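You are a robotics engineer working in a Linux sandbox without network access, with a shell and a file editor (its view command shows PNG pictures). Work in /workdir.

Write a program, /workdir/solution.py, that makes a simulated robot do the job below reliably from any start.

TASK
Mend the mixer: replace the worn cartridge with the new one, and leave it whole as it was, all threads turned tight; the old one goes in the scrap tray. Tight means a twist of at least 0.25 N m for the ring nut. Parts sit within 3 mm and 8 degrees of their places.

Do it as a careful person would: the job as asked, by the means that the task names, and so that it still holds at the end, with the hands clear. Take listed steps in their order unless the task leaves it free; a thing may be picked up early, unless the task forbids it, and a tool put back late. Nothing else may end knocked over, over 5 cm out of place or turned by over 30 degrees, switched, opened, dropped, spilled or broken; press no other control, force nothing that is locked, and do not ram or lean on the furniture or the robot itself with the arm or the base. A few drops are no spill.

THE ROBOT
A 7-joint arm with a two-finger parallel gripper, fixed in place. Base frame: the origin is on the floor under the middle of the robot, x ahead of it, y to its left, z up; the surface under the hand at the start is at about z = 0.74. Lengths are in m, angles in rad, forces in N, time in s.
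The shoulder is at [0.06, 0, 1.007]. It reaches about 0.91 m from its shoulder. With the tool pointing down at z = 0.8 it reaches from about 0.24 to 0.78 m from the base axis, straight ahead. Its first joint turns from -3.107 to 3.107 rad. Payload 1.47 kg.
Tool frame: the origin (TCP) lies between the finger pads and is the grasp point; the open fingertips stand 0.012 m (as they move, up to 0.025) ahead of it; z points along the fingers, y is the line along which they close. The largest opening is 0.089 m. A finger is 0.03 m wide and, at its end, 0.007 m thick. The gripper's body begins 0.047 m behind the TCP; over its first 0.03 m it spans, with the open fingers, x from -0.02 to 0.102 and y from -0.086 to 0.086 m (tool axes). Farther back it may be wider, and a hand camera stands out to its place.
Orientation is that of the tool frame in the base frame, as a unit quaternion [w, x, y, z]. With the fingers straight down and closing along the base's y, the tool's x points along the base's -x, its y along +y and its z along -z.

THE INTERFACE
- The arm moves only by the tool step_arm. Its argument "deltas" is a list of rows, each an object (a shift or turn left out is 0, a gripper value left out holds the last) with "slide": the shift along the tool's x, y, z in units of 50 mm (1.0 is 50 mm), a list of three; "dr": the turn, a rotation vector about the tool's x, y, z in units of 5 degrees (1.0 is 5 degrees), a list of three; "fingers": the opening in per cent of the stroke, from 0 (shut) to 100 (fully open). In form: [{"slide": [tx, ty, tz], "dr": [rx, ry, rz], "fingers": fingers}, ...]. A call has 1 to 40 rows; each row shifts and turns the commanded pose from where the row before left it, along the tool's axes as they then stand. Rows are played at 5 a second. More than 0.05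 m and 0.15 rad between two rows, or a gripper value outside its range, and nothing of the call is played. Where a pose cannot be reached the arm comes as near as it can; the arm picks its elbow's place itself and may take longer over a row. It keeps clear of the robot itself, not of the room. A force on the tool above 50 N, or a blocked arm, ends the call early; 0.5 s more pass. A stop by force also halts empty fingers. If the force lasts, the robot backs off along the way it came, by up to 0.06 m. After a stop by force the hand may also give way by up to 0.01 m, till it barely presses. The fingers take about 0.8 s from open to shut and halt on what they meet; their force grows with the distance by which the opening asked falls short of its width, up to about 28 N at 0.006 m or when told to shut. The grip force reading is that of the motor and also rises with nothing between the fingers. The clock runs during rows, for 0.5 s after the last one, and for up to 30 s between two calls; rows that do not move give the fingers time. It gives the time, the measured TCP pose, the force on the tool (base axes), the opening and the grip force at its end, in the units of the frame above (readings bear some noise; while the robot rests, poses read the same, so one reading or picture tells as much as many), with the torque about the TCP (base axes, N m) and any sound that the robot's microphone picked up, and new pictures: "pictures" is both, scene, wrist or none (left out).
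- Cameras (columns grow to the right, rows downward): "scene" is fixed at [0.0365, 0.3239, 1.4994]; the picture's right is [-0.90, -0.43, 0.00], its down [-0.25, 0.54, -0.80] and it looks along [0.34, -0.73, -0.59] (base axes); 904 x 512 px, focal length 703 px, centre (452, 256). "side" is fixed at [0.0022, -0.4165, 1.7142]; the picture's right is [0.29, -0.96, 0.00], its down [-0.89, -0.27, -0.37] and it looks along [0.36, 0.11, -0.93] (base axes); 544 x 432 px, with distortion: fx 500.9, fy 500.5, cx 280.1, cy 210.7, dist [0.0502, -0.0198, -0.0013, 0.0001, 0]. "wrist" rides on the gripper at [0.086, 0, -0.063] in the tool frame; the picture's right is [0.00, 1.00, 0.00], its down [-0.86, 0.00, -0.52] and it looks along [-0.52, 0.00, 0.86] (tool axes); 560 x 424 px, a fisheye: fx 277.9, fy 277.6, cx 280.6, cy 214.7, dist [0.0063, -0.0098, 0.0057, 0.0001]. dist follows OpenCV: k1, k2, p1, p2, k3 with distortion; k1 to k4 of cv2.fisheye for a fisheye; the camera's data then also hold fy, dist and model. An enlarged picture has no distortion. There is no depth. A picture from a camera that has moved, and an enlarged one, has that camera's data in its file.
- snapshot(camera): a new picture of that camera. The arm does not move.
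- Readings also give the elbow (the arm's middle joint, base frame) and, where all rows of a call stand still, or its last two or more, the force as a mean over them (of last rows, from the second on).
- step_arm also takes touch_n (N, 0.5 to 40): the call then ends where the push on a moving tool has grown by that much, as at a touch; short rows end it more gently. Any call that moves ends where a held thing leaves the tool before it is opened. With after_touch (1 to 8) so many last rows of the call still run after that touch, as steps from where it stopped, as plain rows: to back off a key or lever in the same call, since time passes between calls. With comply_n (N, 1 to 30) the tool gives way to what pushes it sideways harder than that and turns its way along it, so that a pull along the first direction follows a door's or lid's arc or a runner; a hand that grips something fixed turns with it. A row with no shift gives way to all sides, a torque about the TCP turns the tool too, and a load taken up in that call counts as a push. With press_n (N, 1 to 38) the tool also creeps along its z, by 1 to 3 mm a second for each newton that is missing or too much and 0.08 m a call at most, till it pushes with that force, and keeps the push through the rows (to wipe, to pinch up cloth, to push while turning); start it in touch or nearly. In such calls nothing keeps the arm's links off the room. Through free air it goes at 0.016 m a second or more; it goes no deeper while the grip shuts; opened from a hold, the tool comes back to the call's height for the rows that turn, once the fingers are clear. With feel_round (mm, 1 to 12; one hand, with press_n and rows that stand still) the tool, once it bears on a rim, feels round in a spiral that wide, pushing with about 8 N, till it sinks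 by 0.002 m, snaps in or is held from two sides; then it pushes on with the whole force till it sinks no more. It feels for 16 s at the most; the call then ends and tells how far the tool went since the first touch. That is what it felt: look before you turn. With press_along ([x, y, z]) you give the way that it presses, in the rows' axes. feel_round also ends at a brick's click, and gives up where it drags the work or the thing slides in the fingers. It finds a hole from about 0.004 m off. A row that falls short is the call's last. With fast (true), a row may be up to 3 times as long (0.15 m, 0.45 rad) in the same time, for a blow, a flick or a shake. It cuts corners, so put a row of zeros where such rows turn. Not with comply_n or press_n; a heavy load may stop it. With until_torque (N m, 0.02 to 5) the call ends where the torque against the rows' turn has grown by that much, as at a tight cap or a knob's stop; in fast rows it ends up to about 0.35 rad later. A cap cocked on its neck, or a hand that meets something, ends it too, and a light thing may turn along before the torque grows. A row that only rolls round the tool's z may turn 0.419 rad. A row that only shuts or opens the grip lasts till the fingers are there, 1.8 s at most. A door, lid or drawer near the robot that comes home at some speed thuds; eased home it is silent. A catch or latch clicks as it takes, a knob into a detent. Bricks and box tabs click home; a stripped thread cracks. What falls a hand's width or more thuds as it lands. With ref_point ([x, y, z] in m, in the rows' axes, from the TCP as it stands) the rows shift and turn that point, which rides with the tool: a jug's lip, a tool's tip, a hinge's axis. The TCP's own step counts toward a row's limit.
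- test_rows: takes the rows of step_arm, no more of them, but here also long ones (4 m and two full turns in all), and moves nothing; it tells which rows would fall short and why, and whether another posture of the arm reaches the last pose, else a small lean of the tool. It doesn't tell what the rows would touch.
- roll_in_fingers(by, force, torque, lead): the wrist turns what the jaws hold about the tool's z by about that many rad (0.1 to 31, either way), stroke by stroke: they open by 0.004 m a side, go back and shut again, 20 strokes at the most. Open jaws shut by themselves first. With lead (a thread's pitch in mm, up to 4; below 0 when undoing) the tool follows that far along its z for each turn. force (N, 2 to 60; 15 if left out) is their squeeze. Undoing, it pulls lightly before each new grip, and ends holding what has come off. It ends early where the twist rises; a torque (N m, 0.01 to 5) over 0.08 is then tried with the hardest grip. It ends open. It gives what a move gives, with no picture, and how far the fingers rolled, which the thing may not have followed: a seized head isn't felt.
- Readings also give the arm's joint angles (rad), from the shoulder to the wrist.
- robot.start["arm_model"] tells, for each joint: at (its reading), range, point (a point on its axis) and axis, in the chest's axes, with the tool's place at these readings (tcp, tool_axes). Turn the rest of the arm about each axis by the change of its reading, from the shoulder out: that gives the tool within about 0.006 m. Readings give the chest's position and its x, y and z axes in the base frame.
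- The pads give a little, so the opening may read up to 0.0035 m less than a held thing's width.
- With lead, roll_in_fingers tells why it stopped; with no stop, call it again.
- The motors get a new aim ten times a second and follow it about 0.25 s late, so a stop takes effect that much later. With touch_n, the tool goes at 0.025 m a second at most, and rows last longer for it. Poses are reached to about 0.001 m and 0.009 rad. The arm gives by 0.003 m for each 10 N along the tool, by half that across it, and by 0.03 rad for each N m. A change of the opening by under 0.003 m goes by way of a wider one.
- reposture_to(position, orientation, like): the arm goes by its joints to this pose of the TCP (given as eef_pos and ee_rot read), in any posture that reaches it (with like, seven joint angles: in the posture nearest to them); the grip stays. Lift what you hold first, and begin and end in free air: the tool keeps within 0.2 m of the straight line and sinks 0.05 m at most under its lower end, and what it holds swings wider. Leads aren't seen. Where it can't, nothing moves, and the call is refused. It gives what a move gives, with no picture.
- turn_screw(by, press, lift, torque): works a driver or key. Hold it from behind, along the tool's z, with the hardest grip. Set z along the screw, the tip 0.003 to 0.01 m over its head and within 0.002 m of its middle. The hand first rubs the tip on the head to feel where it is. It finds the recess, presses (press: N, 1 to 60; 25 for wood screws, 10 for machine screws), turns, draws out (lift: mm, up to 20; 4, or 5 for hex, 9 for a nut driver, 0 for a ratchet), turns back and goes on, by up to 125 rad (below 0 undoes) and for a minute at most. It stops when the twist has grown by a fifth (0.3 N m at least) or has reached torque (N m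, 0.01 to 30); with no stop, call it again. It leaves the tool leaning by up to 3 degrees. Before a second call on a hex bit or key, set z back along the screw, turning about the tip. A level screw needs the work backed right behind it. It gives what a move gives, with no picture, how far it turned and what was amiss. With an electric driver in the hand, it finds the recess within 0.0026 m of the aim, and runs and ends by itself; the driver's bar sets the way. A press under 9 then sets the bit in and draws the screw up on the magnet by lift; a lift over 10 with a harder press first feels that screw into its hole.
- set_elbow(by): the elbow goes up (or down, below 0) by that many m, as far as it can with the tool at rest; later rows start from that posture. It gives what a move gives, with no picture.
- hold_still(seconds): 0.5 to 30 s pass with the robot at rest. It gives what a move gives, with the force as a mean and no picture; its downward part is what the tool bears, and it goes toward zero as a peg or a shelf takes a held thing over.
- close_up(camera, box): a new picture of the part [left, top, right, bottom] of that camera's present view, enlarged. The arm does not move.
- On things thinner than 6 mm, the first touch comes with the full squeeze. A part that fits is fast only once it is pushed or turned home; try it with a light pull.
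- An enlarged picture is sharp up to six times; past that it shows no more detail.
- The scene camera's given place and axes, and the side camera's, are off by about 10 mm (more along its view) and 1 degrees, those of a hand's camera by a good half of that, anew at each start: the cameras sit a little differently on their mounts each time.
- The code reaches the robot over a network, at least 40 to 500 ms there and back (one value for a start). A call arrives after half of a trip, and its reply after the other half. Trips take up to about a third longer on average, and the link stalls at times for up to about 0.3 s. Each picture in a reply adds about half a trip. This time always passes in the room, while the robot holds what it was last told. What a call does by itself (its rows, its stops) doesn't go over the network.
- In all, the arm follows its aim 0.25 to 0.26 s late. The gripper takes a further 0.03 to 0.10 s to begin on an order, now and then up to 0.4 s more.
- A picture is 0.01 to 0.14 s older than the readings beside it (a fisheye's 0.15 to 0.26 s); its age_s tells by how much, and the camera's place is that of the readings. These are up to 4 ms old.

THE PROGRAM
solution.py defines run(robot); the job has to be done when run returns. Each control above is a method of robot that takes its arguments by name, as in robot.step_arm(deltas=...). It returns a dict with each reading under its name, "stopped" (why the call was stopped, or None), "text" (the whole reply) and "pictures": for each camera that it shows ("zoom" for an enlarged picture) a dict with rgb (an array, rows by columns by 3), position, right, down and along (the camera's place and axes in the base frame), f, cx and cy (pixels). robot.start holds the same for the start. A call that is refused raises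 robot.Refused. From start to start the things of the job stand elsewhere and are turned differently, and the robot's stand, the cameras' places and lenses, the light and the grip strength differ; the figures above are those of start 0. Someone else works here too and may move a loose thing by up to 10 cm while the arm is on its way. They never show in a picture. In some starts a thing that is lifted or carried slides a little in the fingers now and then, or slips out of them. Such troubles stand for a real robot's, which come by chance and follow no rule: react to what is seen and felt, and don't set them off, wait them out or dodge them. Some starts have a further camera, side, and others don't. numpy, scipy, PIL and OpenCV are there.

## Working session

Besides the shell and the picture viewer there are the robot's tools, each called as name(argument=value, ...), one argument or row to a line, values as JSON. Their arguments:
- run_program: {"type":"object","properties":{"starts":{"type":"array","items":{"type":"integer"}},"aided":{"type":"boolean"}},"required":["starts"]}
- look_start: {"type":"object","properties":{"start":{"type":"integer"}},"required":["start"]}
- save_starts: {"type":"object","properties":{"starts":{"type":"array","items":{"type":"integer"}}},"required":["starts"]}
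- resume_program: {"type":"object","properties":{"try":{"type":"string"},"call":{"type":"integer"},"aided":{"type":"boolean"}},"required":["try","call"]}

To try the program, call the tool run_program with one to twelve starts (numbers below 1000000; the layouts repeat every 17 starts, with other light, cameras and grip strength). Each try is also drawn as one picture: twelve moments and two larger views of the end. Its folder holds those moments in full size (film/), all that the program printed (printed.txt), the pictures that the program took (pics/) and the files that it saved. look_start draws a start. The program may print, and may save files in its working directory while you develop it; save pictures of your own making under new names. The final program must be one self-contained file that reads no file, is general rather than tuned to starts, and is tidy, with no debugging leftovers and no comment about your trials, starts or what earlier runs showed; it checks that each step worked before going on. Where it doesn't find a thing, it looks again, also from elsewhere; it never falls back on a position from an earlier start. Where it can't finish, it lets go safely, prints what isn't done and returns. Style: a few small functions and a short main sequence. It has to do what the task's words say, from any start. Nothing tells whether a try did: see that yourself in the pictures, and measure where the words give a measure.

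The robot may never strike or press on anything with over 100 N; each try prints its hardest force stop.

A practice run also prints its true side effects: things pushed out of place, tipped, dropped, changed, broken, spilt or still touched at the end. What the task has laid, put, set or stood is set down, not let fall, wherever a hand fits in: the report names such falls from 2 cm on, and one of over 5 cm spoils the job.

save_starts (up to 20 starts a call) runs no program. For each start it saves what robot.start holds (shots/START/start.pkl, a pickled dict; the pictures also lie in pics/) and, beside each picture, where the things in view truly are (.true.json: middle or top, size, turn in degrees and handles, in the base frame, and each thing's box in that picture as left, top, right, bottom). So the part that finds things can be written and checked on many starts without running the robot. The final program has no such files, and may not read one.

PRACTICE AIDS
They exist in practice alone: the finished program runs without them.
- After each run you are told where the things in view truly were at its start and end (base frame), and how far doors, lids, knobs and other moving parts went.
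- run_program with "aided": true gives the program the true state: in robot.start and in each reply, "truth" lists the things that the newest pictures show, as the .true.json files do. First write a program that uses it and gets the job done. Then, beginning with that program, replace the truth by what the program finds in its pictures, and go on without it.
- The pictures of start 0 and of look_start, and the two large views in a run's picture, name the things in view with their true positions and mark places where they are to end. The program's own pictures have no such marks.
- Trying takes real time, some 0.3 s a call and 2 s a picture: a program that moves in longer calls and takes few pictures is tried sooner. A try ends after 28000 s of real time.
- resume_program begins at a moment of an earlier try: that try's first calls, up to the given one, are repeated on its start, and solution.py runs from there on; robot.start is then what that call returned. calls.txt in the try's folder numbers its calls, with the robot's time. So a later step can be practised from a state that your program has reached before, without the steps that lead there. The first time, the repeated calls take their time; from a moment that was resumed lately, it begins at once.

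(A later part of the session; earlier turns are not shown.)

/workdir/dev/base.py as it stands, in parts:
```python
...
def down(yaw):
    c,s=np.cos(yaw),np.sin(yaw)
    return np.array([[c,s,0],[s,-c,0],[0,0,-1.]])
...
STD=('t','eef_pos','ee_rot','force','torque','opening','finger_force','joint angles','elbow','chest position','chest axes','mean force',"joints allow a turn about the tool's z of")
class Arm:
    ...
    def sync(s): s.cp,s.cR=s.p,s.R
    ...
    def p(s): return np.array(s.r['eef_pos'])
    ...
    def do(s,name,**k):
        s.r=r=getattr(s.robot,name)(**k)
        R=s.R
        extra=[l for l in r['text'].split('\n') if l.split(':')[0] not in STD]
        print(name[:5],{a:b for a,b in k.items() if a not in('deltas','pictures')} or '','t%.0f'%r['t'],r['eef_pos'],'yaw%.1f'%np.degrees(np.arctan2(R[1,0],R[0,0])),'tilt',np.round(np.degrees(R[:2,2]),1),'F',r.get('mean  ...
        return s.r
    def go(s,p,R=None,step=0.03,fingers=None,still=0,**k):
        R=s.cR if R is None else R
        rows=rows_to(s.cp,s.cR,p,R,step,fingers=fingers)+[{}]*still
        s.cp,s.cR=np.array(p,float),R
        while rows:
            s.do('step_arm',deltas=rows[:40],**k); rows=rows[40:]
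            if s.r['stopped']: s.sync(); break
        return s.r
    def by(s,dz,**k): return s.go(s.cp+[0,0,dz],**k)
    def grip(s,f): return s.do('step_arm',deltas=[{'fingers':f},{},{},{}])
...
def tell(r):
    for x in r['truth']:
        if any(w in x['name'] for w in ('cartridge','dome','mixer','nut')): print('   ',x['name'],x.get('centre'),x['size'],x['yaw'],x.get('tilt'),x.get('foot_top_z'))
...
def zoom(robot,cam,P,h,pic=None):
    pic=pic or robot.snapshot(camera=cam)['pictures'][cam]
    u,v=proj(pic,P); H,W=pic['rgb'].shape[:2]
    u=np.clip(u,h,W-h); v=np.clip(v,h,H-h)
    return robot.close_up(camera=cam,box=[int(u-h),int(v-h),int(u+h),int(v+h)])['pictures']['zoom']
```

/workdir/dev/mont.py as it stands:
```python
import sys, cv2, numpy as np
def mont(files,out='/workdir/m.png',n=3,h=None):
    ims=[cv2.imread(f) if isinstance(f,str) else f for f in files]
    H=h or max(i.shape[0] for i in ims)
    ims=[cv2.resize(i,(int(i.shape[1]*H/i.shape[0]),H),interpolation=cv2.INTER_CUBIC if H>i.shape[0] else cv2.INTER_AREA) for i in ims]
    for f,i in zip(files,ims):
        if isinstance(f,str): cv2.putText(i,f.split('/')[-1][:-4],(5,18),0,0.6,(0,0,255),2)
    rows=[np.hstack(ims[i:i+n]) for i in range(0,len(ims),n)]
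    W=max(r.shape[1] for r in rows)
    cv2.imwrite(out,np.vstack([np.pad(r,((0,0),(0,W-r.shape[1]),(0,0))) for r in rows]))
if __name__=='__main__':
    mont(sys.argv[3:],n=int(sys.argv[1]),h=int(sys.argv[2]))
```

View /workdir/m.png

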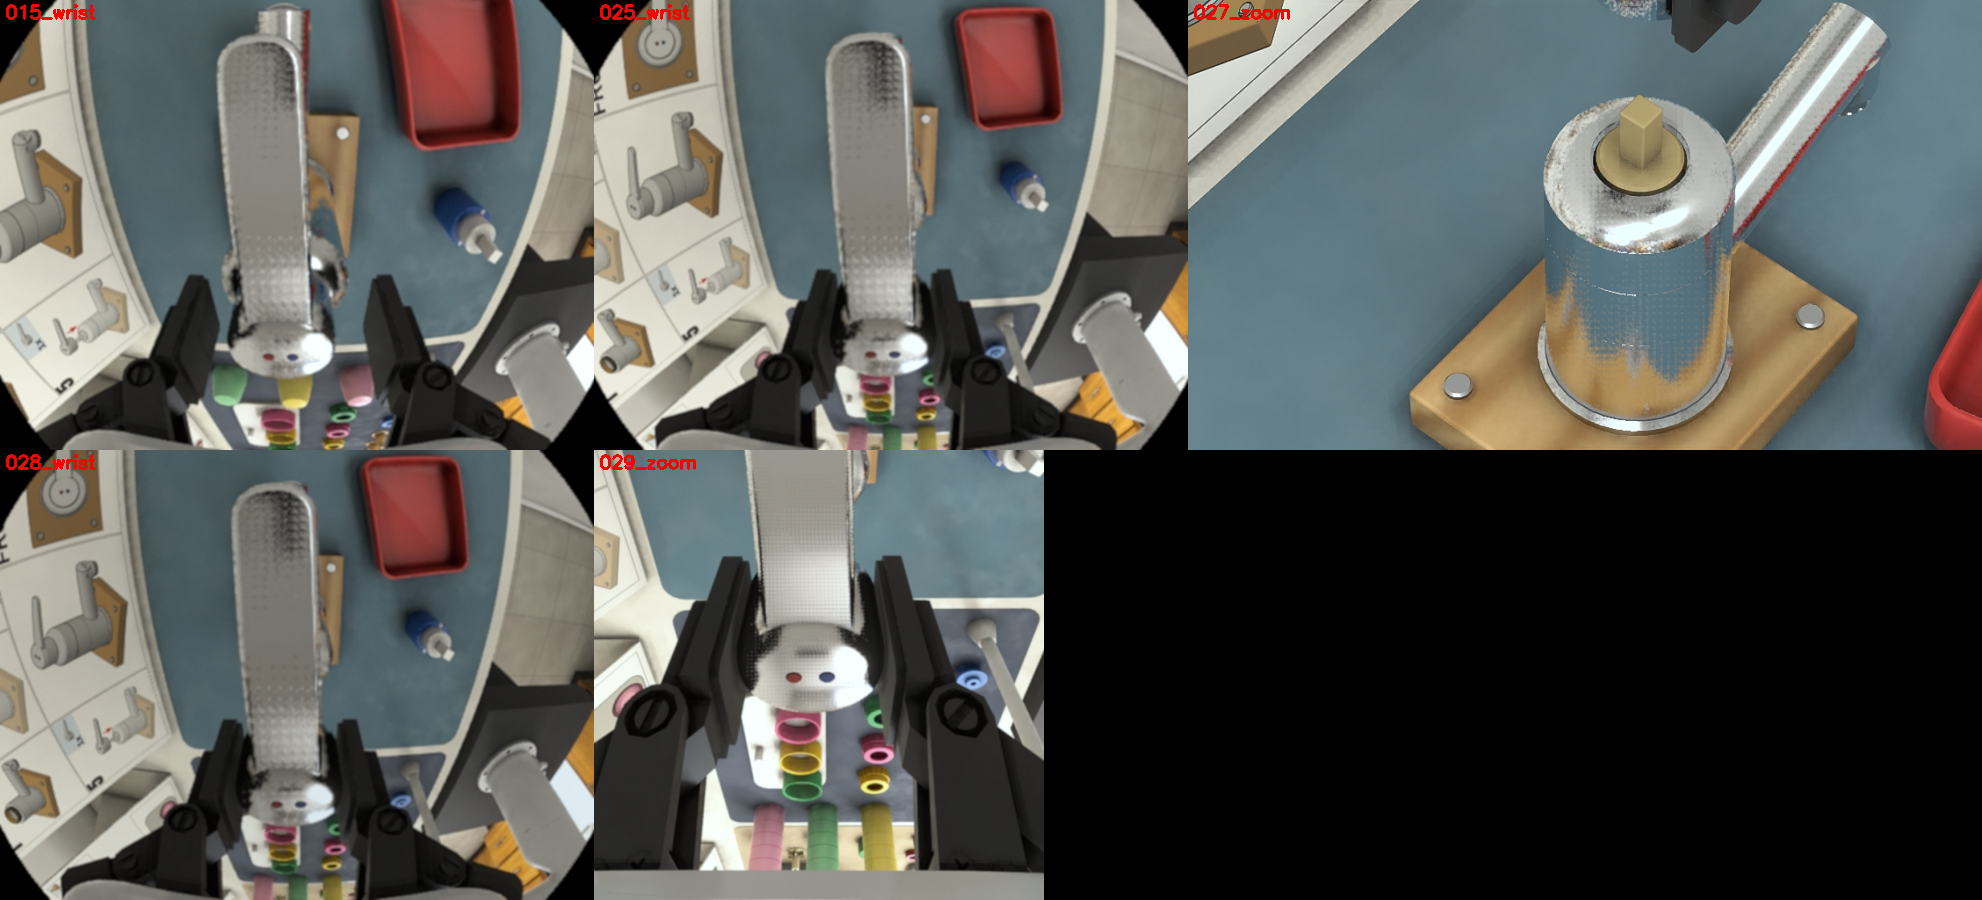

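```bash
cd /workdir; cat dev/base.py > solution.py; cat >> solution.py <<'E'
def run(robot):
    a=Arm(robot)
    X,Y=0.435,-0.265
    a.go([0.515,-0.12,0.96])
    a.go([0.515,-0.12,0.78])
    a.go([0.515,-0.12,0.75],touch_n=3,pictures='both'); tell(a.r)
    a.grip(70)
    a.by(0.18,pictures='both'); tell(a.r)
    zoom(robot,'scene',[0.515,-0.14,0.75],60)
    a.go([X,Y,0.94],down(-np.pi/2),fingers=100)
    a.go([X,Y,0.90])
    a.go([X,Y,0.848],touch_n=5,pictures='both')
    a.grip(0)
    zoom(robot,'scene',[X,Y,0.85],50)
    for i in range(3):
        a.by(0.002,still=3)
    a.do('snapshot',camera='scene') if 0 else None
    a.go(a.cp,pictures='both'); tell(a.r)
E
```

```text
(no output)
```

resume_program(
  try="004_start2",
  call=21,
  aided=true,
)

```text
start 2: the program ran to its end; ended at 53 s after 17 calls; force stops 0; side effects: mx cover is still touched; picture: runs/005_start2/film.png
truly, at the start (base frame, m): new cartridge middle [0.302, -0.25, 0.777], turned 65.0 degrees; dome cover middle [0.435, -0.265, 0.843], turned -90.0 degrees; mixer handle middle [0.435, -0.301, 0.878], turned -90.0 degrees; scrap top [0.323, -0.363, 0.744], turned 12.0 degrees; scrap tray middle [0.323, -0.363, 0.754], turned 12.0 degrees; carrier handle middle [0.265, -0.027, 0.828], turned -90.0 degrees; tap leaflet middle [0.697, -0.307, 0.873], turned -90.0 degrees
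truly, at the end (base frame, m): new cartridge middle [0.302, -0.25, 0.777], turned 65.0 degrees; ring nut middle [0.435, -0.265, 0.837], turned -90.0 degrees; dome cover middle [0.434, -0.266, 0.847], turned -90.0 degrees; mixer handle middle [0.518, -0.153, 0.758], turned -89.0 degrees; worn cartridge middle [0.435, -0.265, 0.84], turned -90.0 degrees; scrap top [0.323, -0.363, 0.744], turned 12.0 degrees; scrap tray middle [0.323, -0.363, 0.754], turned 12.0 degrees; tap leaflet middle [0.697, -0.307, 0.873], turned -90.0 degrees; yellow hood middle [0.435, -0.005, 0.763], turned -90.0 degrees; pink hood middle [0.355, -0.005, 0.763], turned -90.0 degrees; green hood middle [0.52, -0.005, 0.763], turned -90.0 degrees; carrier handle middle [0.265, -0.027, 0.828], turned -90.0 degrees; vent insert middle [0.265, 0.043, 0.749], turned -90.0 degrees; green collar middle [0.36, 0.11, 0.749], turned -90.0 degrees; vent insert middle [0.265, 0.109, 0.749], turned -90.0 degrees
g as the tool got
    new cartridge [0.302, -0.25, 0.777] [0.035, 0.035, 0.075] 65.0 0 [0.74, 0.815]
    dome cover [0.435, -0.265, 0.843] [0.055, 0.055, 0.029] -90.0 0 [0.828, 0.857]
    mixer handle [0.517, -0.156, 0.761] [0.11, 0.038, 0.035] -90.0 1 [0.743, 0.779]
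    worn cartridge [0.435, -0.265, 0.84] [0.035, 0.035, 0.075] -90.0 0 [0.803, 0.878]
step_  t37 [0.5159, -0.1185, 0.7645] yaw-90.0 tilt [0.  0.2] F [-0.02, -0.15, -0.3] T [0.0, 0.02, 0.01] o 0.0625 0.0 j7 1.407  
step_  t39 [0.517, -0.1164, 0.9433] yaw-90.0 tilt [0.1 0.1] F [0.2, 0.0, -0.6] T [-0.04, -0.02, 0.04] o 0.0625 0.0 j7 1.325  
    new cartridge [0.302, -0.25, 0.777] [0.035, 0.035, 0.075] 65.0 0 [0.74, 0.815]
    ring nut [0.435, -0.265, 0.837] [0.048, 0.048, 0.017] -90.0 0 [0.829, 0.846]
    dome cover [0.435, -0.265, 0.843] [0.055, 0.055, 0.029] -90.0 0 [0.828, 0.857]
    mixer handle [0.518, -0.153, 0.758] [0.11, 0.038, 0.035] -89.0 0 [0.74, 0.775]
    worn cartridge [0.435, -0.265, 0.84] [0.035, 0.035, 0.075] -90.0 0 [0.803, 0.878]
step_  t41 [0.4339, -0.264, 0.9404] yaw-90.0 tilt [0.1 0.2] F [0.2, -0.1, 0.6] T [-0.01, -0.01, 0.01] o 0.0889 0.0 j7 0.951  
step_  t42 [0.4343, -0.2632, 0.8998] yaw-90.0 tilt [0.  0.2] F [0.4, -1.1, -0.7] T [0.03, 0.06, -0.02] o 0.0889 0.0 j7 0.956  
step_ {'touch_n': 5} t45 [0.4345, -0.2622, 0.8479] yaw-89.8 tilt [ 0. -0.] F [-0.1, -0.2, -0.3] T [0.01, 0.02, 0.0] o 0.0889 0.1 j7 0.96  
step_  t47 [0.435, -0.2627, 0.8484] yaw-89.9 tilt [ 0.1 -0.1] F [-0.06, 0.37, 1.41] T [0.01, 0.1, -0.01] o 0.0548 27.9 j7 0.958  
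step_  t49 [0.435, -0.2627, 0.8485] yaw-89.9 tilt [ 0.1 -0.1] F [1.05, -0.94, -2.22] T [0.01, 0.0, 0.0] o 0.0548 27.6 j7 0.958  
step_  t51 [0.4347, -0.2633, 0.8518] yaw-89.9 tilt [ 0.2 -0.1] F [0.24, 0.78, -0.37] T [0.01, -0.02, 0.01] o 0.0548 26.4 j7 0.956 ['heard: pop'] 
step_  t52 [0.4343, -0.2632, 0.8535] yaw-89.9 tilt [ 0.1 -0.1] F [0.09, 0.11, 0.08] T [0.0, -0.02, -0.01] o 0.0548 26.2 j7 0.956  
step_  t53 [0.4343, -0.2631, 0.8533] yaw-89.9 tilt [ 0.1 -0.1] F [0.03, 0.11, 0.06] T [-0.01, 0.01, -0.02] o 0.0548 26.2 j7 0.956  
    new cartridge [0.302, -0.25, 0.777] [0.035, 0.035, 0.075] 65.0 0 [0.74, 0.815]
    ring nut [0.435, -0.265, 0.837] [0.048, 0.048, 0.017] -90.0 0 [0.829, 0.846]
    dome cover [0.434, -0.266, 0.847] [0.055, 0.055, 0.029] -90.0 0 [0.833, 0.862]
    mixer handle [0.518, -0.153, 0.758] [0.11, 0.038, 0.035] -89.0 0 [0.74, 0.775]
    worn cartridge [0.435, -0.265, 0.84] [0.035, 0.035, 0.075] -90.0 0 [0.803, 0.878]
```

```bash
cd /workdir/runs/005_start2; cut -c1-400 printed.txt | head -3; ls pics/*.png; cd pics; python3 /workdir/dev/mont.py 3 400 $(ls *.png | grep -v scene | tail -6)
```

```text
step_  t31 [0.5159, -0.1177, 0.9629] yaw-90.0 tilt [0.1 0.1] F [0.6, 0.0, -1.4] T [0.03, 0.0, 0.0] o 0.0378 27.6 j7 1.318  
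step_  t33 [0.5164, -0.1198, 0.7825] yaw-90.0 tilt [0.2 0.2] F [0.5, -0.5, -0.9] T [0.02, 0.02, -0.06] o 0.0378 27.7 j7 1.391  
step_ {'touch_n': 3} t35 [0.5168, -0.1193, 0.7645] yaw-90.0 tilt [0.  0.2] F [-0.5, -0.6, -0.2] T [-0.02, 0.05, -0.01] o 0.0378 27.2 j7 1.405 ["stopped in row 2: the force on the tool changed by as much as was asked; the commanded pose now lies on the row's line, as far along as the tool got"] stopped in row 2: the force on the tool changed by as much as was asked; the commanded pose now lies on t
pics/027_scene.png
pics/027_wrist.png
pics/030_scene.png
pics/030_wrist.png
pics/032_scene.png
pics/032_wrist.png
pics/033_scene.png
pics/034_zoom.png
pics/037_scene.png
pics/037_wrist.png
pics/039_scene.png
pics/040_zoom.png
pics/044_scene.png
pics/044_wrist.png
```

View /workdir/m.png

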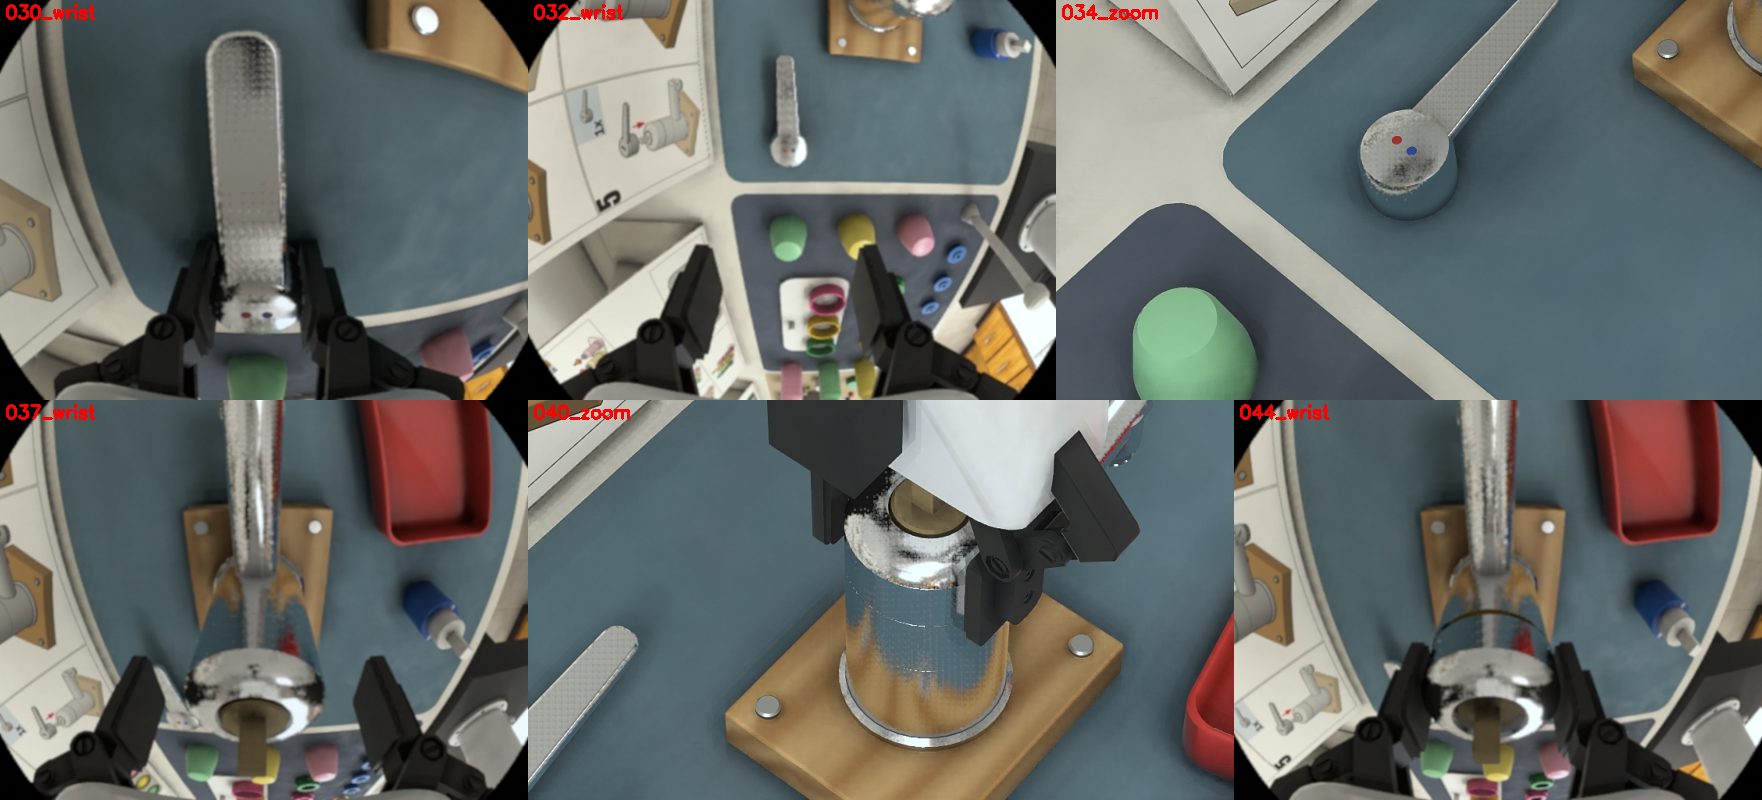

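```bash
cd /workdir; python3 - <<'E'
s=open('dev/base.py').read()
s=s.replace("""    def by(s,dz""","""    def to(s,p,R=None,n=2,**k):
        R=s.cR if R is None else R
        s.sync(); s.go(p,R,**k)
        for i in range(n):
            if s.r['stopped'] or (np.linalg.norm(s.p-p)<0.0004 and np.linalg.norm(Rot.from_matrix(s.R.T@R).as_rotvec())<0.004): break
            s.sync(); s.go(p,R)
    def by(s,dz""")
s=s.replace("extra or '',r['stopped'] or '')","[e[:150] for e in extra] or '')")
open('dev/base.py','w').write(s)
E
cat dev/base.py > solution.py; cat >> solution.py <<'E'
def run(robot):
    a=Arm(robot)
    X,Y=0.435,-0.265
    D=down(-np.pi/2)
    a.go([a.p[0],a.p[1],0.93],D)
    a.go([0.42,-0.13,0.93])
    a.go([0.42,-0.13,0.78])
    a.go([0.42,-0.13,0.75],touch_n=3); 
    a.grip(90)
    a.by(0.18,pictures='both'); tell(a.r)
    a.to([X-0.0,Y+0.04,0.91],D)
    zoom(robot,'scene',[X,Y,0.85],50)
    zoom(robot,'wrist',[X,Y,0.85],70)
    a.to([X,Y,0.90],fingers=80)
    a.to([X,Y,0.855])
    a.grip(0)
    zoom(robot,'scene',[X,Y,0.85],50)
    a.do('roll_in_fingers',by=-6.28,lead=-1.5,force=30,torque=1.0)
    a.go(a.cp,pictures='both'); tell(a.r)
E
```

```text
(no output)
```

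```bash
cd /workdir; tail -3 runs/005_start2/calls.txt
```

```text
36 50.7 s step_arm
37 52.2 s step_arm
38 53.0 s step_arm
```

resume_program(
  try="005_start2",
  call=38,
  aided=true,
)

```text
start 2: the program ran to its end; ended at 101 s after 24 calls; force stops 0; side effects: none; picture: runs/006_start2/film.png
truly, at the start (base frame, m): new cartridge middle [0.302, -0.25, 0.777], turned 65.0 degrees; dome cover middle [0.435, -0.265, 0.843], turned -90.0 degrees; mixer handle middle [0.435, -0.301, 0.878], turned -90.0 degrees; scrap top [0.323, -0.363, 0.744], turned 12.0 degrees; scrap tray middle [0.323, -0.363, 0.754], turned 12.0 degrees; carrier handle middle [0.265, -0.027, 0.828], turned -90.0 degrees; tap leaflet middle [0.697, -0.307, 0.873], turned -90.0 degrees
truly, at the end (base frame, m): new cartridge middle [0.302, -0.25, 0.777], turned 65.0 degrees; ring nut middle [0.435, -0.265, 0.839], turned -90.0 degrees; dome cover middle [0.421, -0.132, 0.754], turned -90.0 degrees; mixer handle middle [0.561, -0.148, 0.758], turned -108.0 degrees; worn cartridge middle [0.435, -0.265, 0.84], turned -90.0 degrees; scrap top [0.323, -0.363, 0.744], turned 12.0 degrees; scrap tray middle [0.323, -0.363, 0.754], turned 12.0 degrees; tap leaflet middle [0.697, -0.307, 0.873], turned -90.0 degrees; yellow hood middle [0.435, -0.005, 0.763], turned -90.0 degrees; pink hood middle [0.355, -0.005, 0.763], turned -90.0 degrees; green hood middle [0.52, -0.005, 0.763], turned -90.0 degrees; carrier handle middle [0.265, -0.027, 0.828], turned -90.0 degrees; vent insert middle [0.265, 0.043, 0.749], turned -90.0 degrees; green collar middle [0.36, 0.11, 0.749], turned -90.0 degrees; vent insert middle [0.265, 0.109, 0.749], turned -90.0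 degrees
 -0.2] T [0.01, -0.03, 0.01] o 0.0798 0.0 j7 1.185 
    new cartridge [0.302, -0.25, 0.777] [0.035, 0.035, 0.075] 65.0 0 [0.74, 0.815]
    ring nut [0.435, -0.265, 0.837] [0.048, 0.048, 0.017] -90.0 0 [0.829, 0.846]
    dome cover [0.421, -0.132, 0.754] [0.055, 0.055, 0.029] -90.0 0 [0.74, 0.769]
    mixer handle [0.561, -0.148, 0.758] [0.11, 0.038, 0.035] -108.0 0 [0.74, 0.775]
    worn cartridge [0.435, -0.265, 0.84] [0.035, 0.035, 0.075] -90.0 0 [0.803, 0.878]
step_  t65 [0.4334, -0.2247, 0.908] yaw-89.8 tilt [-0.1 -0.2] F [1.0, 0.1, 0.0] T [-0.01, 0.01, -0.03] o 0.0798 0.1 j7 1.031 
step_  t66 [0.4353, -0.2248, 0.9112] yaw-90.2 tilt [-0.1  0.2] F [0.0, -0.1, -0.2] T [-0.01, 0.01, 0.02] o 0.0798 0.0 j7 1.028 
step_  t67 [0.434, -0.2247, 0.9103] yaw-90.2 tilt [-0.1  0.2] F [-0.2, -0.4, -0.2] T [-0.02, 0.0, 0.0] o 0.0798 0.1 j7 1.028 
step_  t69 [0.4364, -0.2655, 0.9004] yaw-90.2 tilt [ 0.3 -0. ] F [0.4, -1.0, 0.1] T [0.01, 0.02, 0.0] o 0.0705 0.0 j7 0.958 
step_  t70 [0.4343, -0.2638, 0.9003] yaw-89.7 tilt [-0.1 -0.4] F [-0.4, -0.3, 0.8] T [-0.02, 0.0, -0.01] o 0.0705 0.0 j7 0.96 
step_  t71 [0.4347, -0.265, 0.8994] yaw-90.2 tilt [-0.1  0.2] F [-0.6, 0.2, 0.2] T [0.03, 0.0, -0.02] o 0.0705 0.0 j7 0.955 
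step_  t72 [0.4346, -0.2635, 0.854] yaw-90.2 tilt [0.  0.2] F [0.7, -0.1, 0.5] T [-0.02, -0.01, 0.01] o 0.0705 0.1 j7 0.96 
step_  t73 [0.4356, -0.2654, 0.8551] yaw-89.7 tilt [-0.   0.2] F [0.5, -0.2, -0.3] T [0.03, -0.01, -0.01] o 0.0705 0.0 j7 0.949 
step_  t73 [0.4348, -0.2653, 0.8562] yaw-90.0 tilt [ 0.  -0.5] F [0.0, -0.4, 0.1] T [0.01, 0.05, 0.05] o 0.0705 0.0 j7 0.963 
step_  t75 [0.435, -0.2651, 0.8557] yaw-90.0 tilt [ 0.1 -0.6] F [0.25, 0.05, 0.39] T [0.04, 0.22, 0.03] o 0.0486 27.4 j7 0.963 
roll_ {'by': -6.28, 'lead': -1.5, 'force': 30, 'torque': 1.0} t100 [0.4349, -0.2645, 0.857] yaw89.7 tilt [ 0.4 -0.6] F [-0.09, -0.1, 0.09] T [0.02, 0.03, -0.02] o 0.0724 0.1 j7 -2.164 ['fingers rolled: -6.283', 'strokes: 3']
step_  t101 [0.4349, -0.2645, 0.857] yaw89.7 tilt [ 0.4 -0.6] F [0.47, 0.02, 0.11] T [0.02, 0.0, -0.03] o 0.0724 0.2 j7 -2.164 
    new cartridge [0.302, -0.25, 0.777] [0.035, 0.035, 0.075] 65.0 0 [0.74, 0.815]
    ring nut [0.435, -0.265, 0.839] [0.048, 0.048, 0.017] -90.0 0 [0.83, 0.847]
    dome cover [0.421, -0.132, 0.754] [0.055, 0.055, 0.029] -90.0 0 [0.74, 0.769]
    mixer handle [0.561, -0.148, 0.758] [0.11, 0.038, 0.035] -108.0 0 [0.74, 0.775]
    worn cartridge [0.435, -0.265, 0.84] [0.035, 0.035, 0.075] -90.0 0 [0.803, 0.878]
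```

```bash
cd /workdir/runs/006_start2; cut -c1-300 printed.txt | head -22; ls pics/*.png; cd pics; python3 /workdir/dev/mont.py 3 450 $(ls *.png | grep -v scene | tail -6)
```

```text
step_  t53 [0.4352, -0.2634, 0.9304] yaw-89.9 tilt [-0.2 -0.1] F [0.6, -0.1, -0.4] T [-0.02, 0.01, 0.0] o 0.0547 27.8 j7 0.962 
step_  t56 [0.4219, -0.1301, 0.9303] yaw-90.0 tilt [-0.1 -0.2] F [0.1, 0.4, -1.8] T [-0.02, -0.01, -0.02] o 0.0547 27.3 j7 1.185 
step_  t58 [0.4208, -0.1308, 0.7798] yaw-90.0 tilt [-0.1 -0.2] F [-0.2, 0.3, -0.4] T [-0.04, -0.01, -0.02] o 0.0547 27.9 j7 1.258 
step_ {'touch_n': 3} t59 [0.4216, -0.1317, 0.7781] yaw-90.0 tilt [-0.1 -0.2] F [-0.9, 0.2, 0.2] T [0.02, 0.0, 0.0] o 0.0547 27.8 j7 1.258 ["stopped in row 1: the force on the tool changed by as much as was asked; the commanded pose now lies on the row's line, as far along as the tool got"]
step_  t61 [0.4216, -0.1317, 0.7781] yaw-90.0 tilt [-0.1 -0.2] F [-0.03, 0.16, 0.29] T [-0.02, 0.01, 0.0] o 0.0798 0.2 j7 1.258 
step_  t63 [0.4225, -0.1313, 0.958] yaw-90.0 tilt [ 0.  -0.2] F [1.0, 0.0, -0.2] T [0.01, -0.03, 0.01] o 0.0798 0.0 j7 1.185 
    new cartridge [0.302, -0.25, 0.777] [0.035, 0.035, 0.075] 65.0 0 [0.74, 0.815]
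    ring nut [0.435, -0.265, 0.837] [0.048, 0.048, 0.017] -90.0 0 [0.829, 0.846]
    dome cover [0.421, -0.132, 0.754] [0.055, 0.055, 0.029] -90.0 0 [0.74, 0.769]
    mixer handle [0.561, -0.148, 0.758] [0.11, 0.038, 0.035] -108.0 0 [0.74, 0.775]
    worn cartridge [0.435, -0.265, 0.84] [0.035, 0.035, 0.075] -90.0 0 [0.803, 0.878]
step_  t65 [0.4334, -0.2247, 0.908] yaw-89.8 tilt [-0.1 -0.2] F [1.0, 0.1, 0.0] T [-0.01, 0.01, -0.03] o 0.0798 0.1 j7 1.031 
step_  t66 [0.4353, -0.2248, 0.9112] yaw-90.2 tilt [-0.1  0.2] F [0.0, -0.1, -0.2] T [-0.01, 0.01, 0.02] o 0.0798 0.0 j7 1.028 
step_  t67 [0.434, -0.2247, 0.9103] yaw-90.2 tilt [-0.1  0.2] F [-0.2, -0.4, -0.2] T [-0.02, 0.0, 0.0] o 0.0798 0.1 j7 1.028 
step_  t69 [0.4364, -0.2655, 0.9004] yaw-90.2 tilt [ 0.3 -0. ] F [0.4, -1.0, 0.1] T [0.01, 0.02, 0.0] o 0.0705 0.0 j7 0.958 
step_  t70 [0.4343, -0.2638, 0.9003] yaw-89.7 tilt [-0.1 -0.4] F [-0.4, -0.3, 0.8] T [-0.02, 0.0, -0.01] o 0.0705 0.0 j7 0.96 
step_  t71 [0.4347, -0.265, 0.8994] yaw-90.2 tilt [-0.1  0.2] F [-0.6, 0.2, 0.2] T [0.03, 0.0, -0.02] o 0.0705 0.0 j7 0.955 
step_  t72 [0.4346, -0.2635, 0.854] yaw-90.2 tilt [0.  0.2] F [0.7, -0.1, 0.5] T [-0.02, -0.01, 0.01] o 0.0705 0.1 j7 0.96 
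step_  t73 [0.4356, -0.2654, 0.8551] yaw-89.7 tilt [-0.   0.2] F [0.5, -0.2, -0.3] T [0.03, -0.01, -0.01] o 0.0705 0.0 j7 0.949 
step_  t73 [0.4348, -0.2653, 0.8562] yaw-90.0 tilt [ 0.  -0.5] F [0.0, -0.4, 0.1] T [0.01, 0.05, 0.05] o 0.0705 0.0 j7 0.963 
step_  t75 [0.435, -0.2651, 0.8557] yaw-90.0 tilt [ 0.1 -0.6] F [0.25, 0.05, 0.39] T [0.04, 0.22, 0.03] o 0.0486 27.4 j7 0.963 
roll_ {'by': -6.28, 'lead': -1.5, 'force': 30, 'torque': 1.0} t100 [0.4349, -0.2645, 0.857] yaw89.7 tilt [ 0.4 -0.6] F [-0.09, -0.1, 0.09] T [0.02, 0.03, -0.02] o 0.0724 0.1 j7 -2.164 ['fingers rolled: -6.283', 'strokes: 3']
pics/050_scene.png
pics/050_wrist.png
pics/057_scene.png
pics/057_wrist.png
pics/061_scene.png
pics/062_zoom.png
pics/063_wrist.png
pics/064_zoom.png
pics/073_scene.png
pics/074_zoom.png
pics/077_scene.png
pics/077_wrist.png
```

View /workdir/m.png

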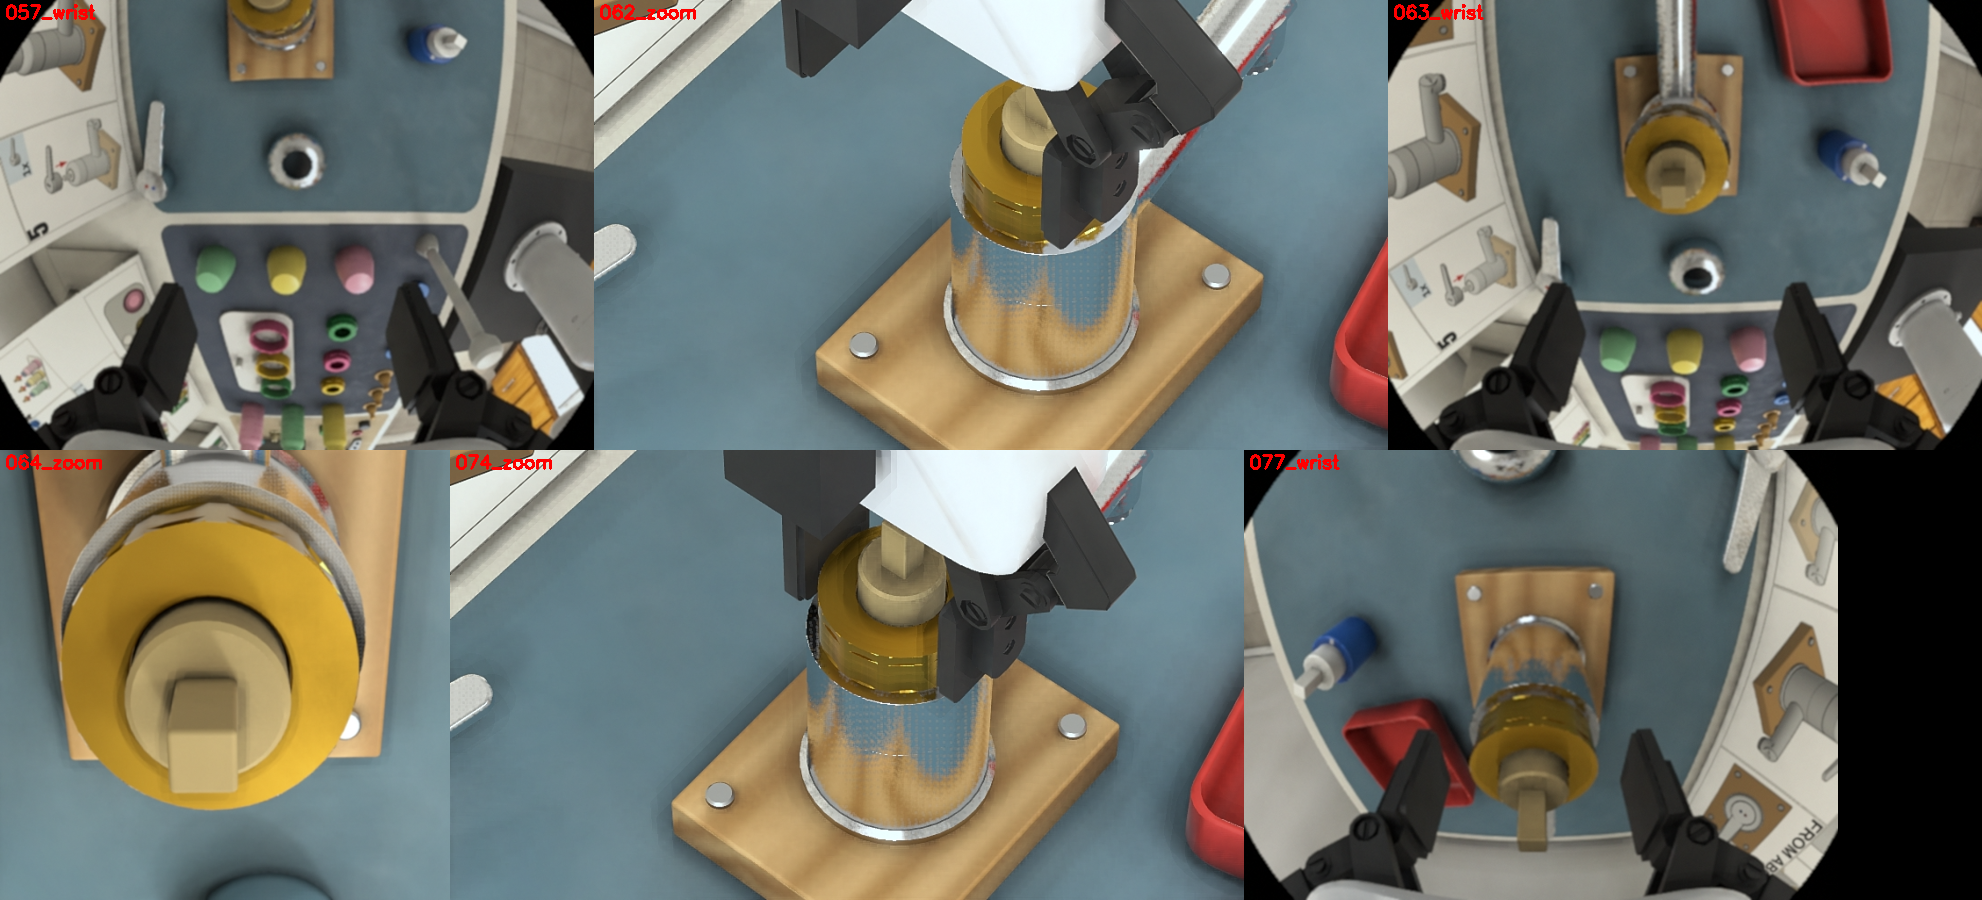

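```bash
cd /workdir/runs/006_start2; ls film; cd film; python3 /workdir/dev/mont.py 3 400 $(ls *.png | head -6)
```

```text
00_28s.png
01_33s.png
02_38s.png
03_50s.png
04_52s.png
05_58s.png
06_63s.png
07_67s.png
08_73s.png
09_100s.png
10_101s.png
11_101s.png
```

View /workdir/m.png

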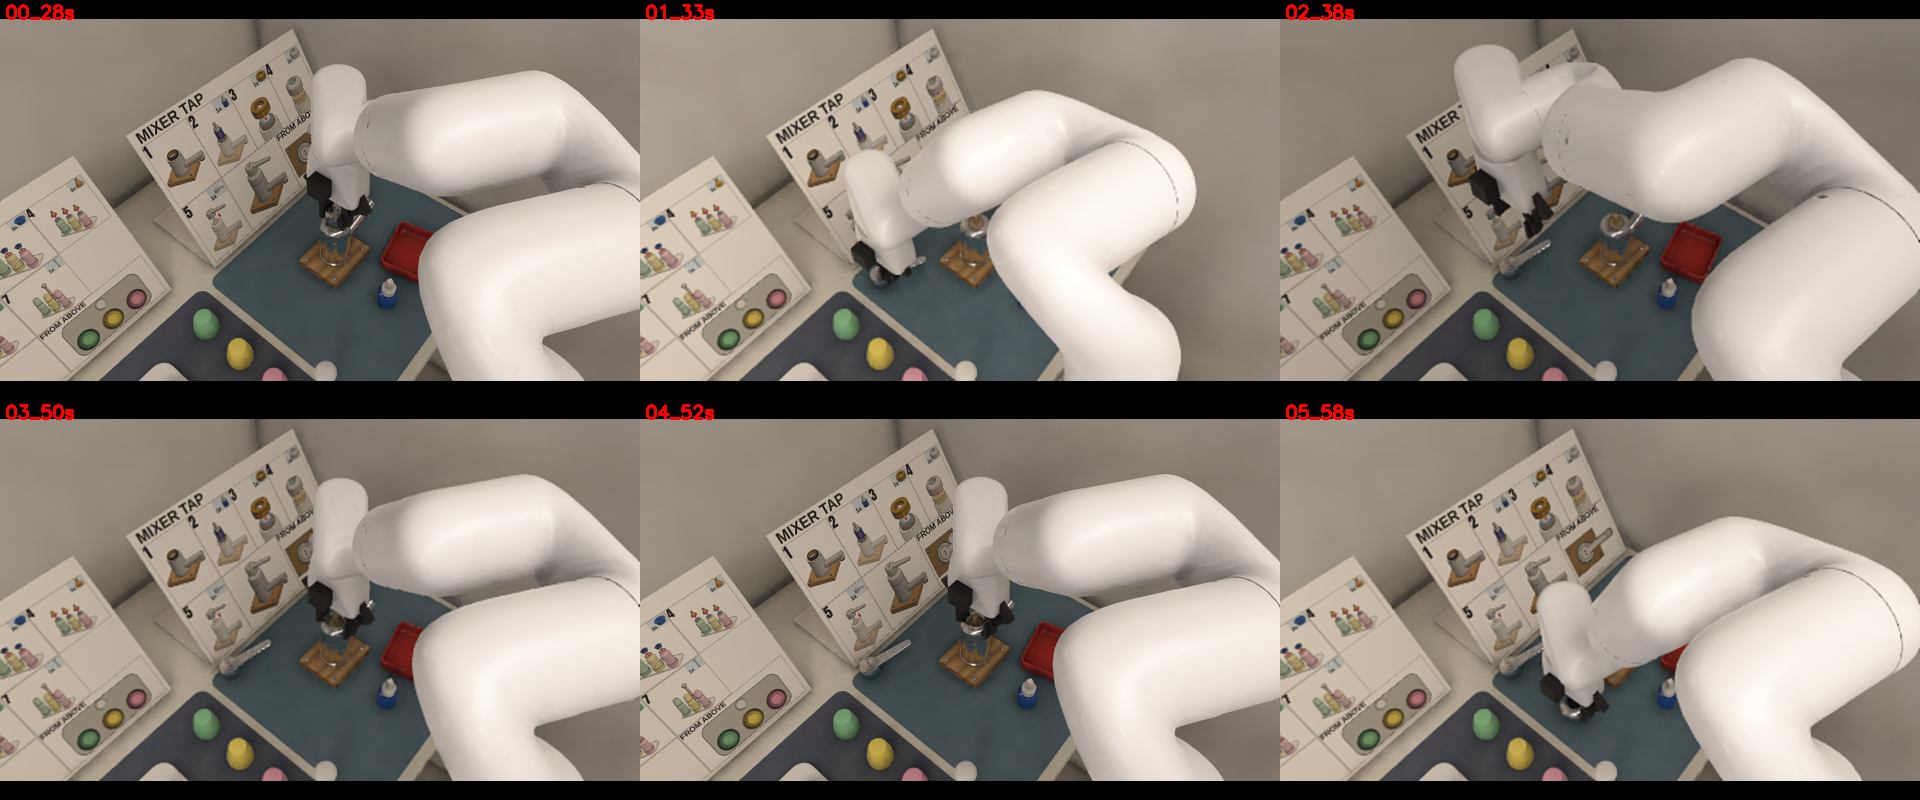

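```bash
cd /workdir/runs/006_start2; python3 - <<'E'
import cv2,sys
sys.path.insert(0,'/workdir/dev')
from mont import mont
ims=[cv2.imread(f'film/{n}.png') for n in ('04_52s','05_58s','06_63s')]
print(ims[0].shape)
h,w=ims[0].shape[:2]
mont([i[int(h*.4):int(h*.9),int(w*.25):int(w*.6)] for i in ims],h=550)
E
```

```text
(400, 640, 3)
```

View /workdir/m.png

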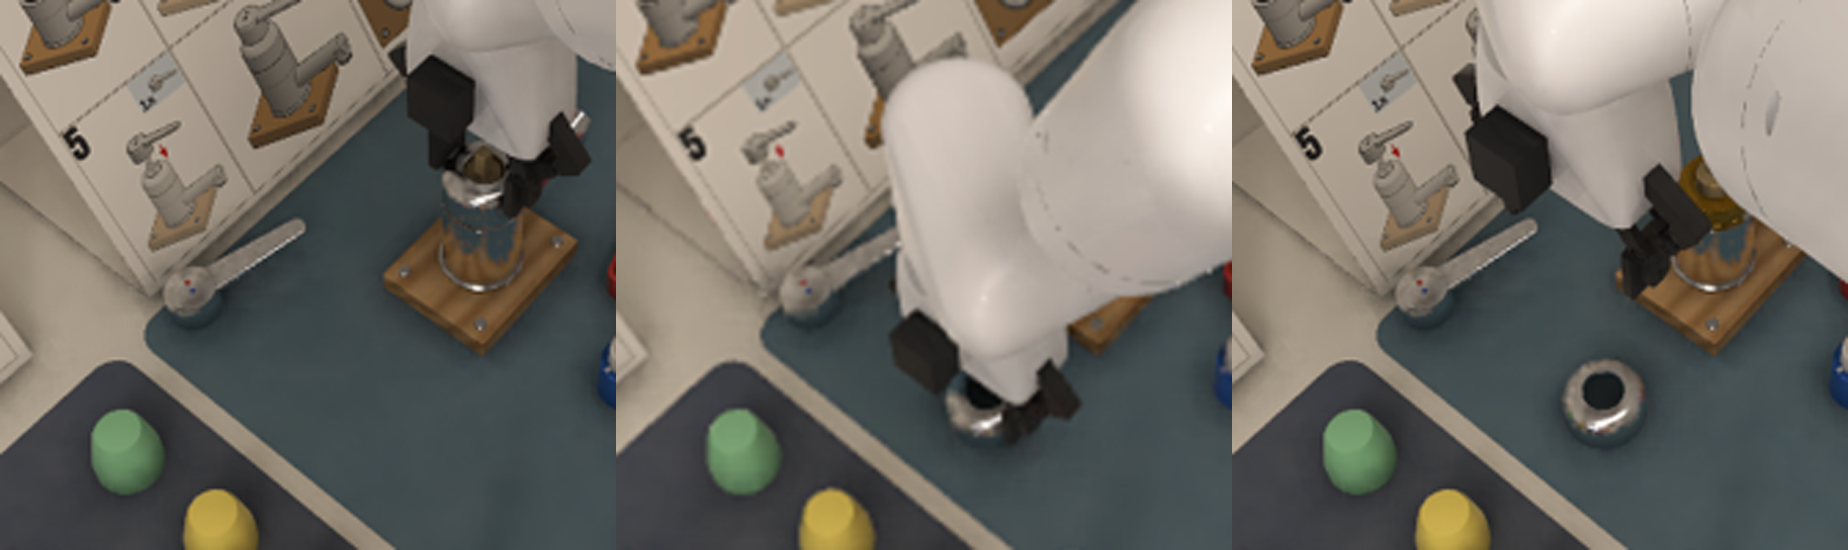

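```bash
cd /workdir; tail -1 runs/006_start2/calls.txt; cat dev/base.py > solution.py; cat >> solution.py <<'E'
def run(robot):
    a=Arm(robot)
    X,Y=0.435,-0.265
    for i in range(3):
        r=a.do('roll_in_fingers',by=-12.56,lead=-1.5,force=30,torque=1.0)
        print({k:v for k,v in r.items() if k not in STD and k not in ('text','truth')})
        if r['finger_force']>5: break
    a.sync()
    a.go(a.cp,pictures='both'); tell(a.r)
    a.by(0.005,still=3)
    a.by(0.08,pictures='both'); tell(a.r)
    zoom(robot,'scene',[X,Y,0.85],40)
    zoom(robot,'wrist',a.p+[0,0,-0.02],80)
E
```

```text
62 101.1 s step_arm
```

resume_program(
  try="006_start2",
  call=62,
  aided=true,
)

```text
start 2: the program ran to its end; ended at 295 s after 10 calls; force stops 0; side effects: none; picture: runs/007_start2/film.png
truly, at the start (base frame, m): new cartridge middle [0.302, -0.25, 0.777], turned 65.0 degrees; dome cover middle [0.435, -0.265, 0.843], turned -90.0 degrees; mixer handle middle [0.435, -0.301, 0.878], turned -90.0 degrees; scrap top [0.323, -0.363, 0.744], turned 12.0 degrees; scrap tray middle [0.323, -0.363, 0.754], turned 12.0 degrees; carrier handle middle [0.265, -0.027, 0.828], turned -90.0 degrees; tap leaflet middle [0.697, -0.307, 0.873], turned -90.0 degrees
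truly, at the end (base frame, m): new cartridge middle [0.302, -0.25, 0.777], turned 65.0 degrees; ring nut middle [0.435, -0.265, 0.842], turned -134.0 degrees; dome cover middle [0.421, -0.132, 0.754], turned -90.0 degrees; mixer handle middle [0.561, -0.148, 0.758], turned -108.0 degrees; worn cartridge middle [0.435, -0.265, 0.843], turned -64.0 degrees; scrap top [0.323, -0.363, 0.744], turned 12.0 degrees; scrap tray middle [0.323, -0.363, 0.754], turned 12.0 degrees; tap leaflet middle [0.697, -0.307, 0.873], turned -90.0 degrees; carrier handle middle [0.265, -0.027, 0.828], turned -90.0 degrees; yellow hood middle [0.435, -0.005, 0.763], turned -90.0 degrees; pink hood middle [0.355, -0.005, 0.763], turned -90.0 degrees; green hood middle [0.52, -0.005, 0.763], turned -90.0 degrees; vent insert middle [0.265, 0.043, 0.749], turned -90.0 degrees; green collar middle [0.36, 0.11, 0.749], turned -90.0 degrees; vent insert middle [0.265, 0.109, 0.749], turned -90.0 degrees
roll_ {'by': -12.56, 'lead': -1.5, 'force': 30, 'torque': 1.0} t162 [0.4348, -0.265, 0.8602] yaw89.6 tilt [ 0.9 -0.1] F [-0.1, 0.08, 0.02] T [0.0, 0.0, 0.0] o 0.0727 0.1 j7 -2.201 ['fingers rolled: -12.566', 'strokes: 5']
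{'stopped': None, 'fingers rolled': -12.566, 'strokes': 5, 'pictures': {}}
roll_ {'by': -12.56, 'lead': -1.5, 'force': 30, 'torque': 1.0} t245 [0.4351, -0.2643, 0.8676] yaw55.8 tilt [1.4 0.2] F [-0.04, -0.03, -0.19] T [-0.02, -0.01, 0.01] o 0.0727 0.0 j7 -1.632 ['fingers rolled: -11.99', 'strokes: 7']
{'stopped': None, 'fingers rolled': -11.99, 'strokes': 7, 'pictures': {}}
roll_ {'by': -12.56, 'lead': -1.5, 'force': 30, 'torque': 1.0} t290 [0.4323, -0.2654, 0.8762] yaw23.3 tilt [1.4 0.5] F [0.76, -0.67, 1.04] T [-0.03, -0.02, -0.01] o 0.0244 27.9 j7 -1.072 ['fingers rolled: -6.475', 'strokes: 3', 'stopped: the grip shut on nothing']
{'stopped': 'the grip shut on nothing', 'fingers rolled': -6.475, 'strokes': 3, 'pictures': {}}
step_  t291 [0.4323, -0.2654, 0.8762] yaw23.3 tilt [1.4 0.5] F [0.08, -0.2, 0.11] T [-0.05, -0.05, -0.02] o 0.0244 28.5 j7 -1.072 
    new cartridge [0.302, -0.25, 0.777] [0.035, 0.035, 0.075] 65.0 0 [0.74, 0.815]
    ring nut [0.435, -0.265, 0.842] [0.048, 0.048, 0.017] -133.0 0 [0.833, 0.85]
    dome cover [0.421, -0.132, 0.754] [0.055, 0.055, 0.029] -90.0 0 [0.74, 0.769]
    mixer handle [0.561, -0.148, 0.758] [0.11, 0.038, 0.035] -108.0 0 [0.74, 0.775]
    worn cartridge [0.435, -0.264, 0.841] [0.035, 0.035, 0.075] -91.0 0 [0.803, 0.878]
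step_  t293 [0.4318, -0.2659, 0.8802] yaw23.3 tilt [1.5 0.7] F [1.21, 0.22, -0.6] T [0.03, -0.02, -0.01] o 0.0244 28.0 j7 -1.073 
step_  t294 [0.4344, -0.2669, 0.9361] yaw23.3 tilt [ 2.6 -0.3] F [1.7, -0.6, 3.9] T [-0.04, 0.02, 0.0] o 0.0001 23.0 j7 -1.044 ['stopped in row 3: the held thing left the tool; the commanded pose is now the measured one']
    new cartridge [0.302, -0.25, 0.777] [0.035, 0.035, 0.075] 65.0 0 [0.74, 0.815]
    ring nut [0.435, -0.265, 0.842] [0.048, 0.048, 0.017] -134.0 0 [0.833, 0.85]
    dome cover [0.421, -0.132, 0.754] [0.055, 0.055, 0.029] -90.0 0 [0.74, 0.769]
    mixer handle [0.561, -0.148, 0.758] [0.11, 0.038, 0.035] -108.0 0 [0.74, 0.775]
    worn cartridge [0.435, -0.265, 0.843] [0.035, 0.035, 0.075] -64.0 0 [0.806, 0.881]
```

```bash
cd /workdir/runs/007_start2; cut -c1-400 printed.txt | head -7; cd pics; python3 /workdir/dev/mont.py 3 450 $(ls *.png | grep -v scene | tail -3)
```

```text
roll_ {'by': -12.56, 'lead': -1.5, 'force': 30, 'torque': 1.0} t162 [0.4348, -0.265, 0.8602] yaw89.6 tilt [ 0.9 -0.1] F [-0.1, 0.08, 0.02] T [0.0, 0.0, 0.0] o 0.0727 0.1 j7 -2.201 ['fingers rolled: -12.566', 'strokes: 5']
{'stopped': None, 'fingers rolled': -12.566, 'strokes': 5, 'pictures': {}}
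roll_ {'by': -12.56, 'lead': -1.5, 'force': 30, 'torque': 1.0} t245 [0.4351, -0.2643, 0.8676] yaw55.8 tilt [1.4 0.2] F [-0.04, -0.03, -0.19] T [-0.02, -0.01, 0.01] o 0.0727 0.0 j7 -1.632 ['fingers rolled: -11.99', 'strokes: 7']
{'stopped': None, 'fingers rolled': -11.99, 'strokes': 7, 'pictures': {}}
roll_ {'by': -12.56, 'lead': -1.5, 'force': 30, 'torque': 1.0} t290 [0.4323, -0.2654, 0.8762] yaw23.3 tilt [1.4 0.5] F [0.76, -0.67, 1.04] T [-0.03, -0.02, -0.01] o 0.0244 27.9 j7 -1.072 ['fingers rolled: -6.475', 'strokes: 3', 'stopped: the grip shut on nothing']
{'stopped': 'the grip shut on nothing', 'fingers rolled': -6.475, 'strokes': 3, 'pictures': {}}
step_  t291 [0.4323, -0.2654, 0.8762] yaw23.3 tilt [1.4 0.5] F [0.08, -0.2, 0.11] T [-0.05, -0.05, -0.02] o 0.0244 28.5 j7 -1.072 
```

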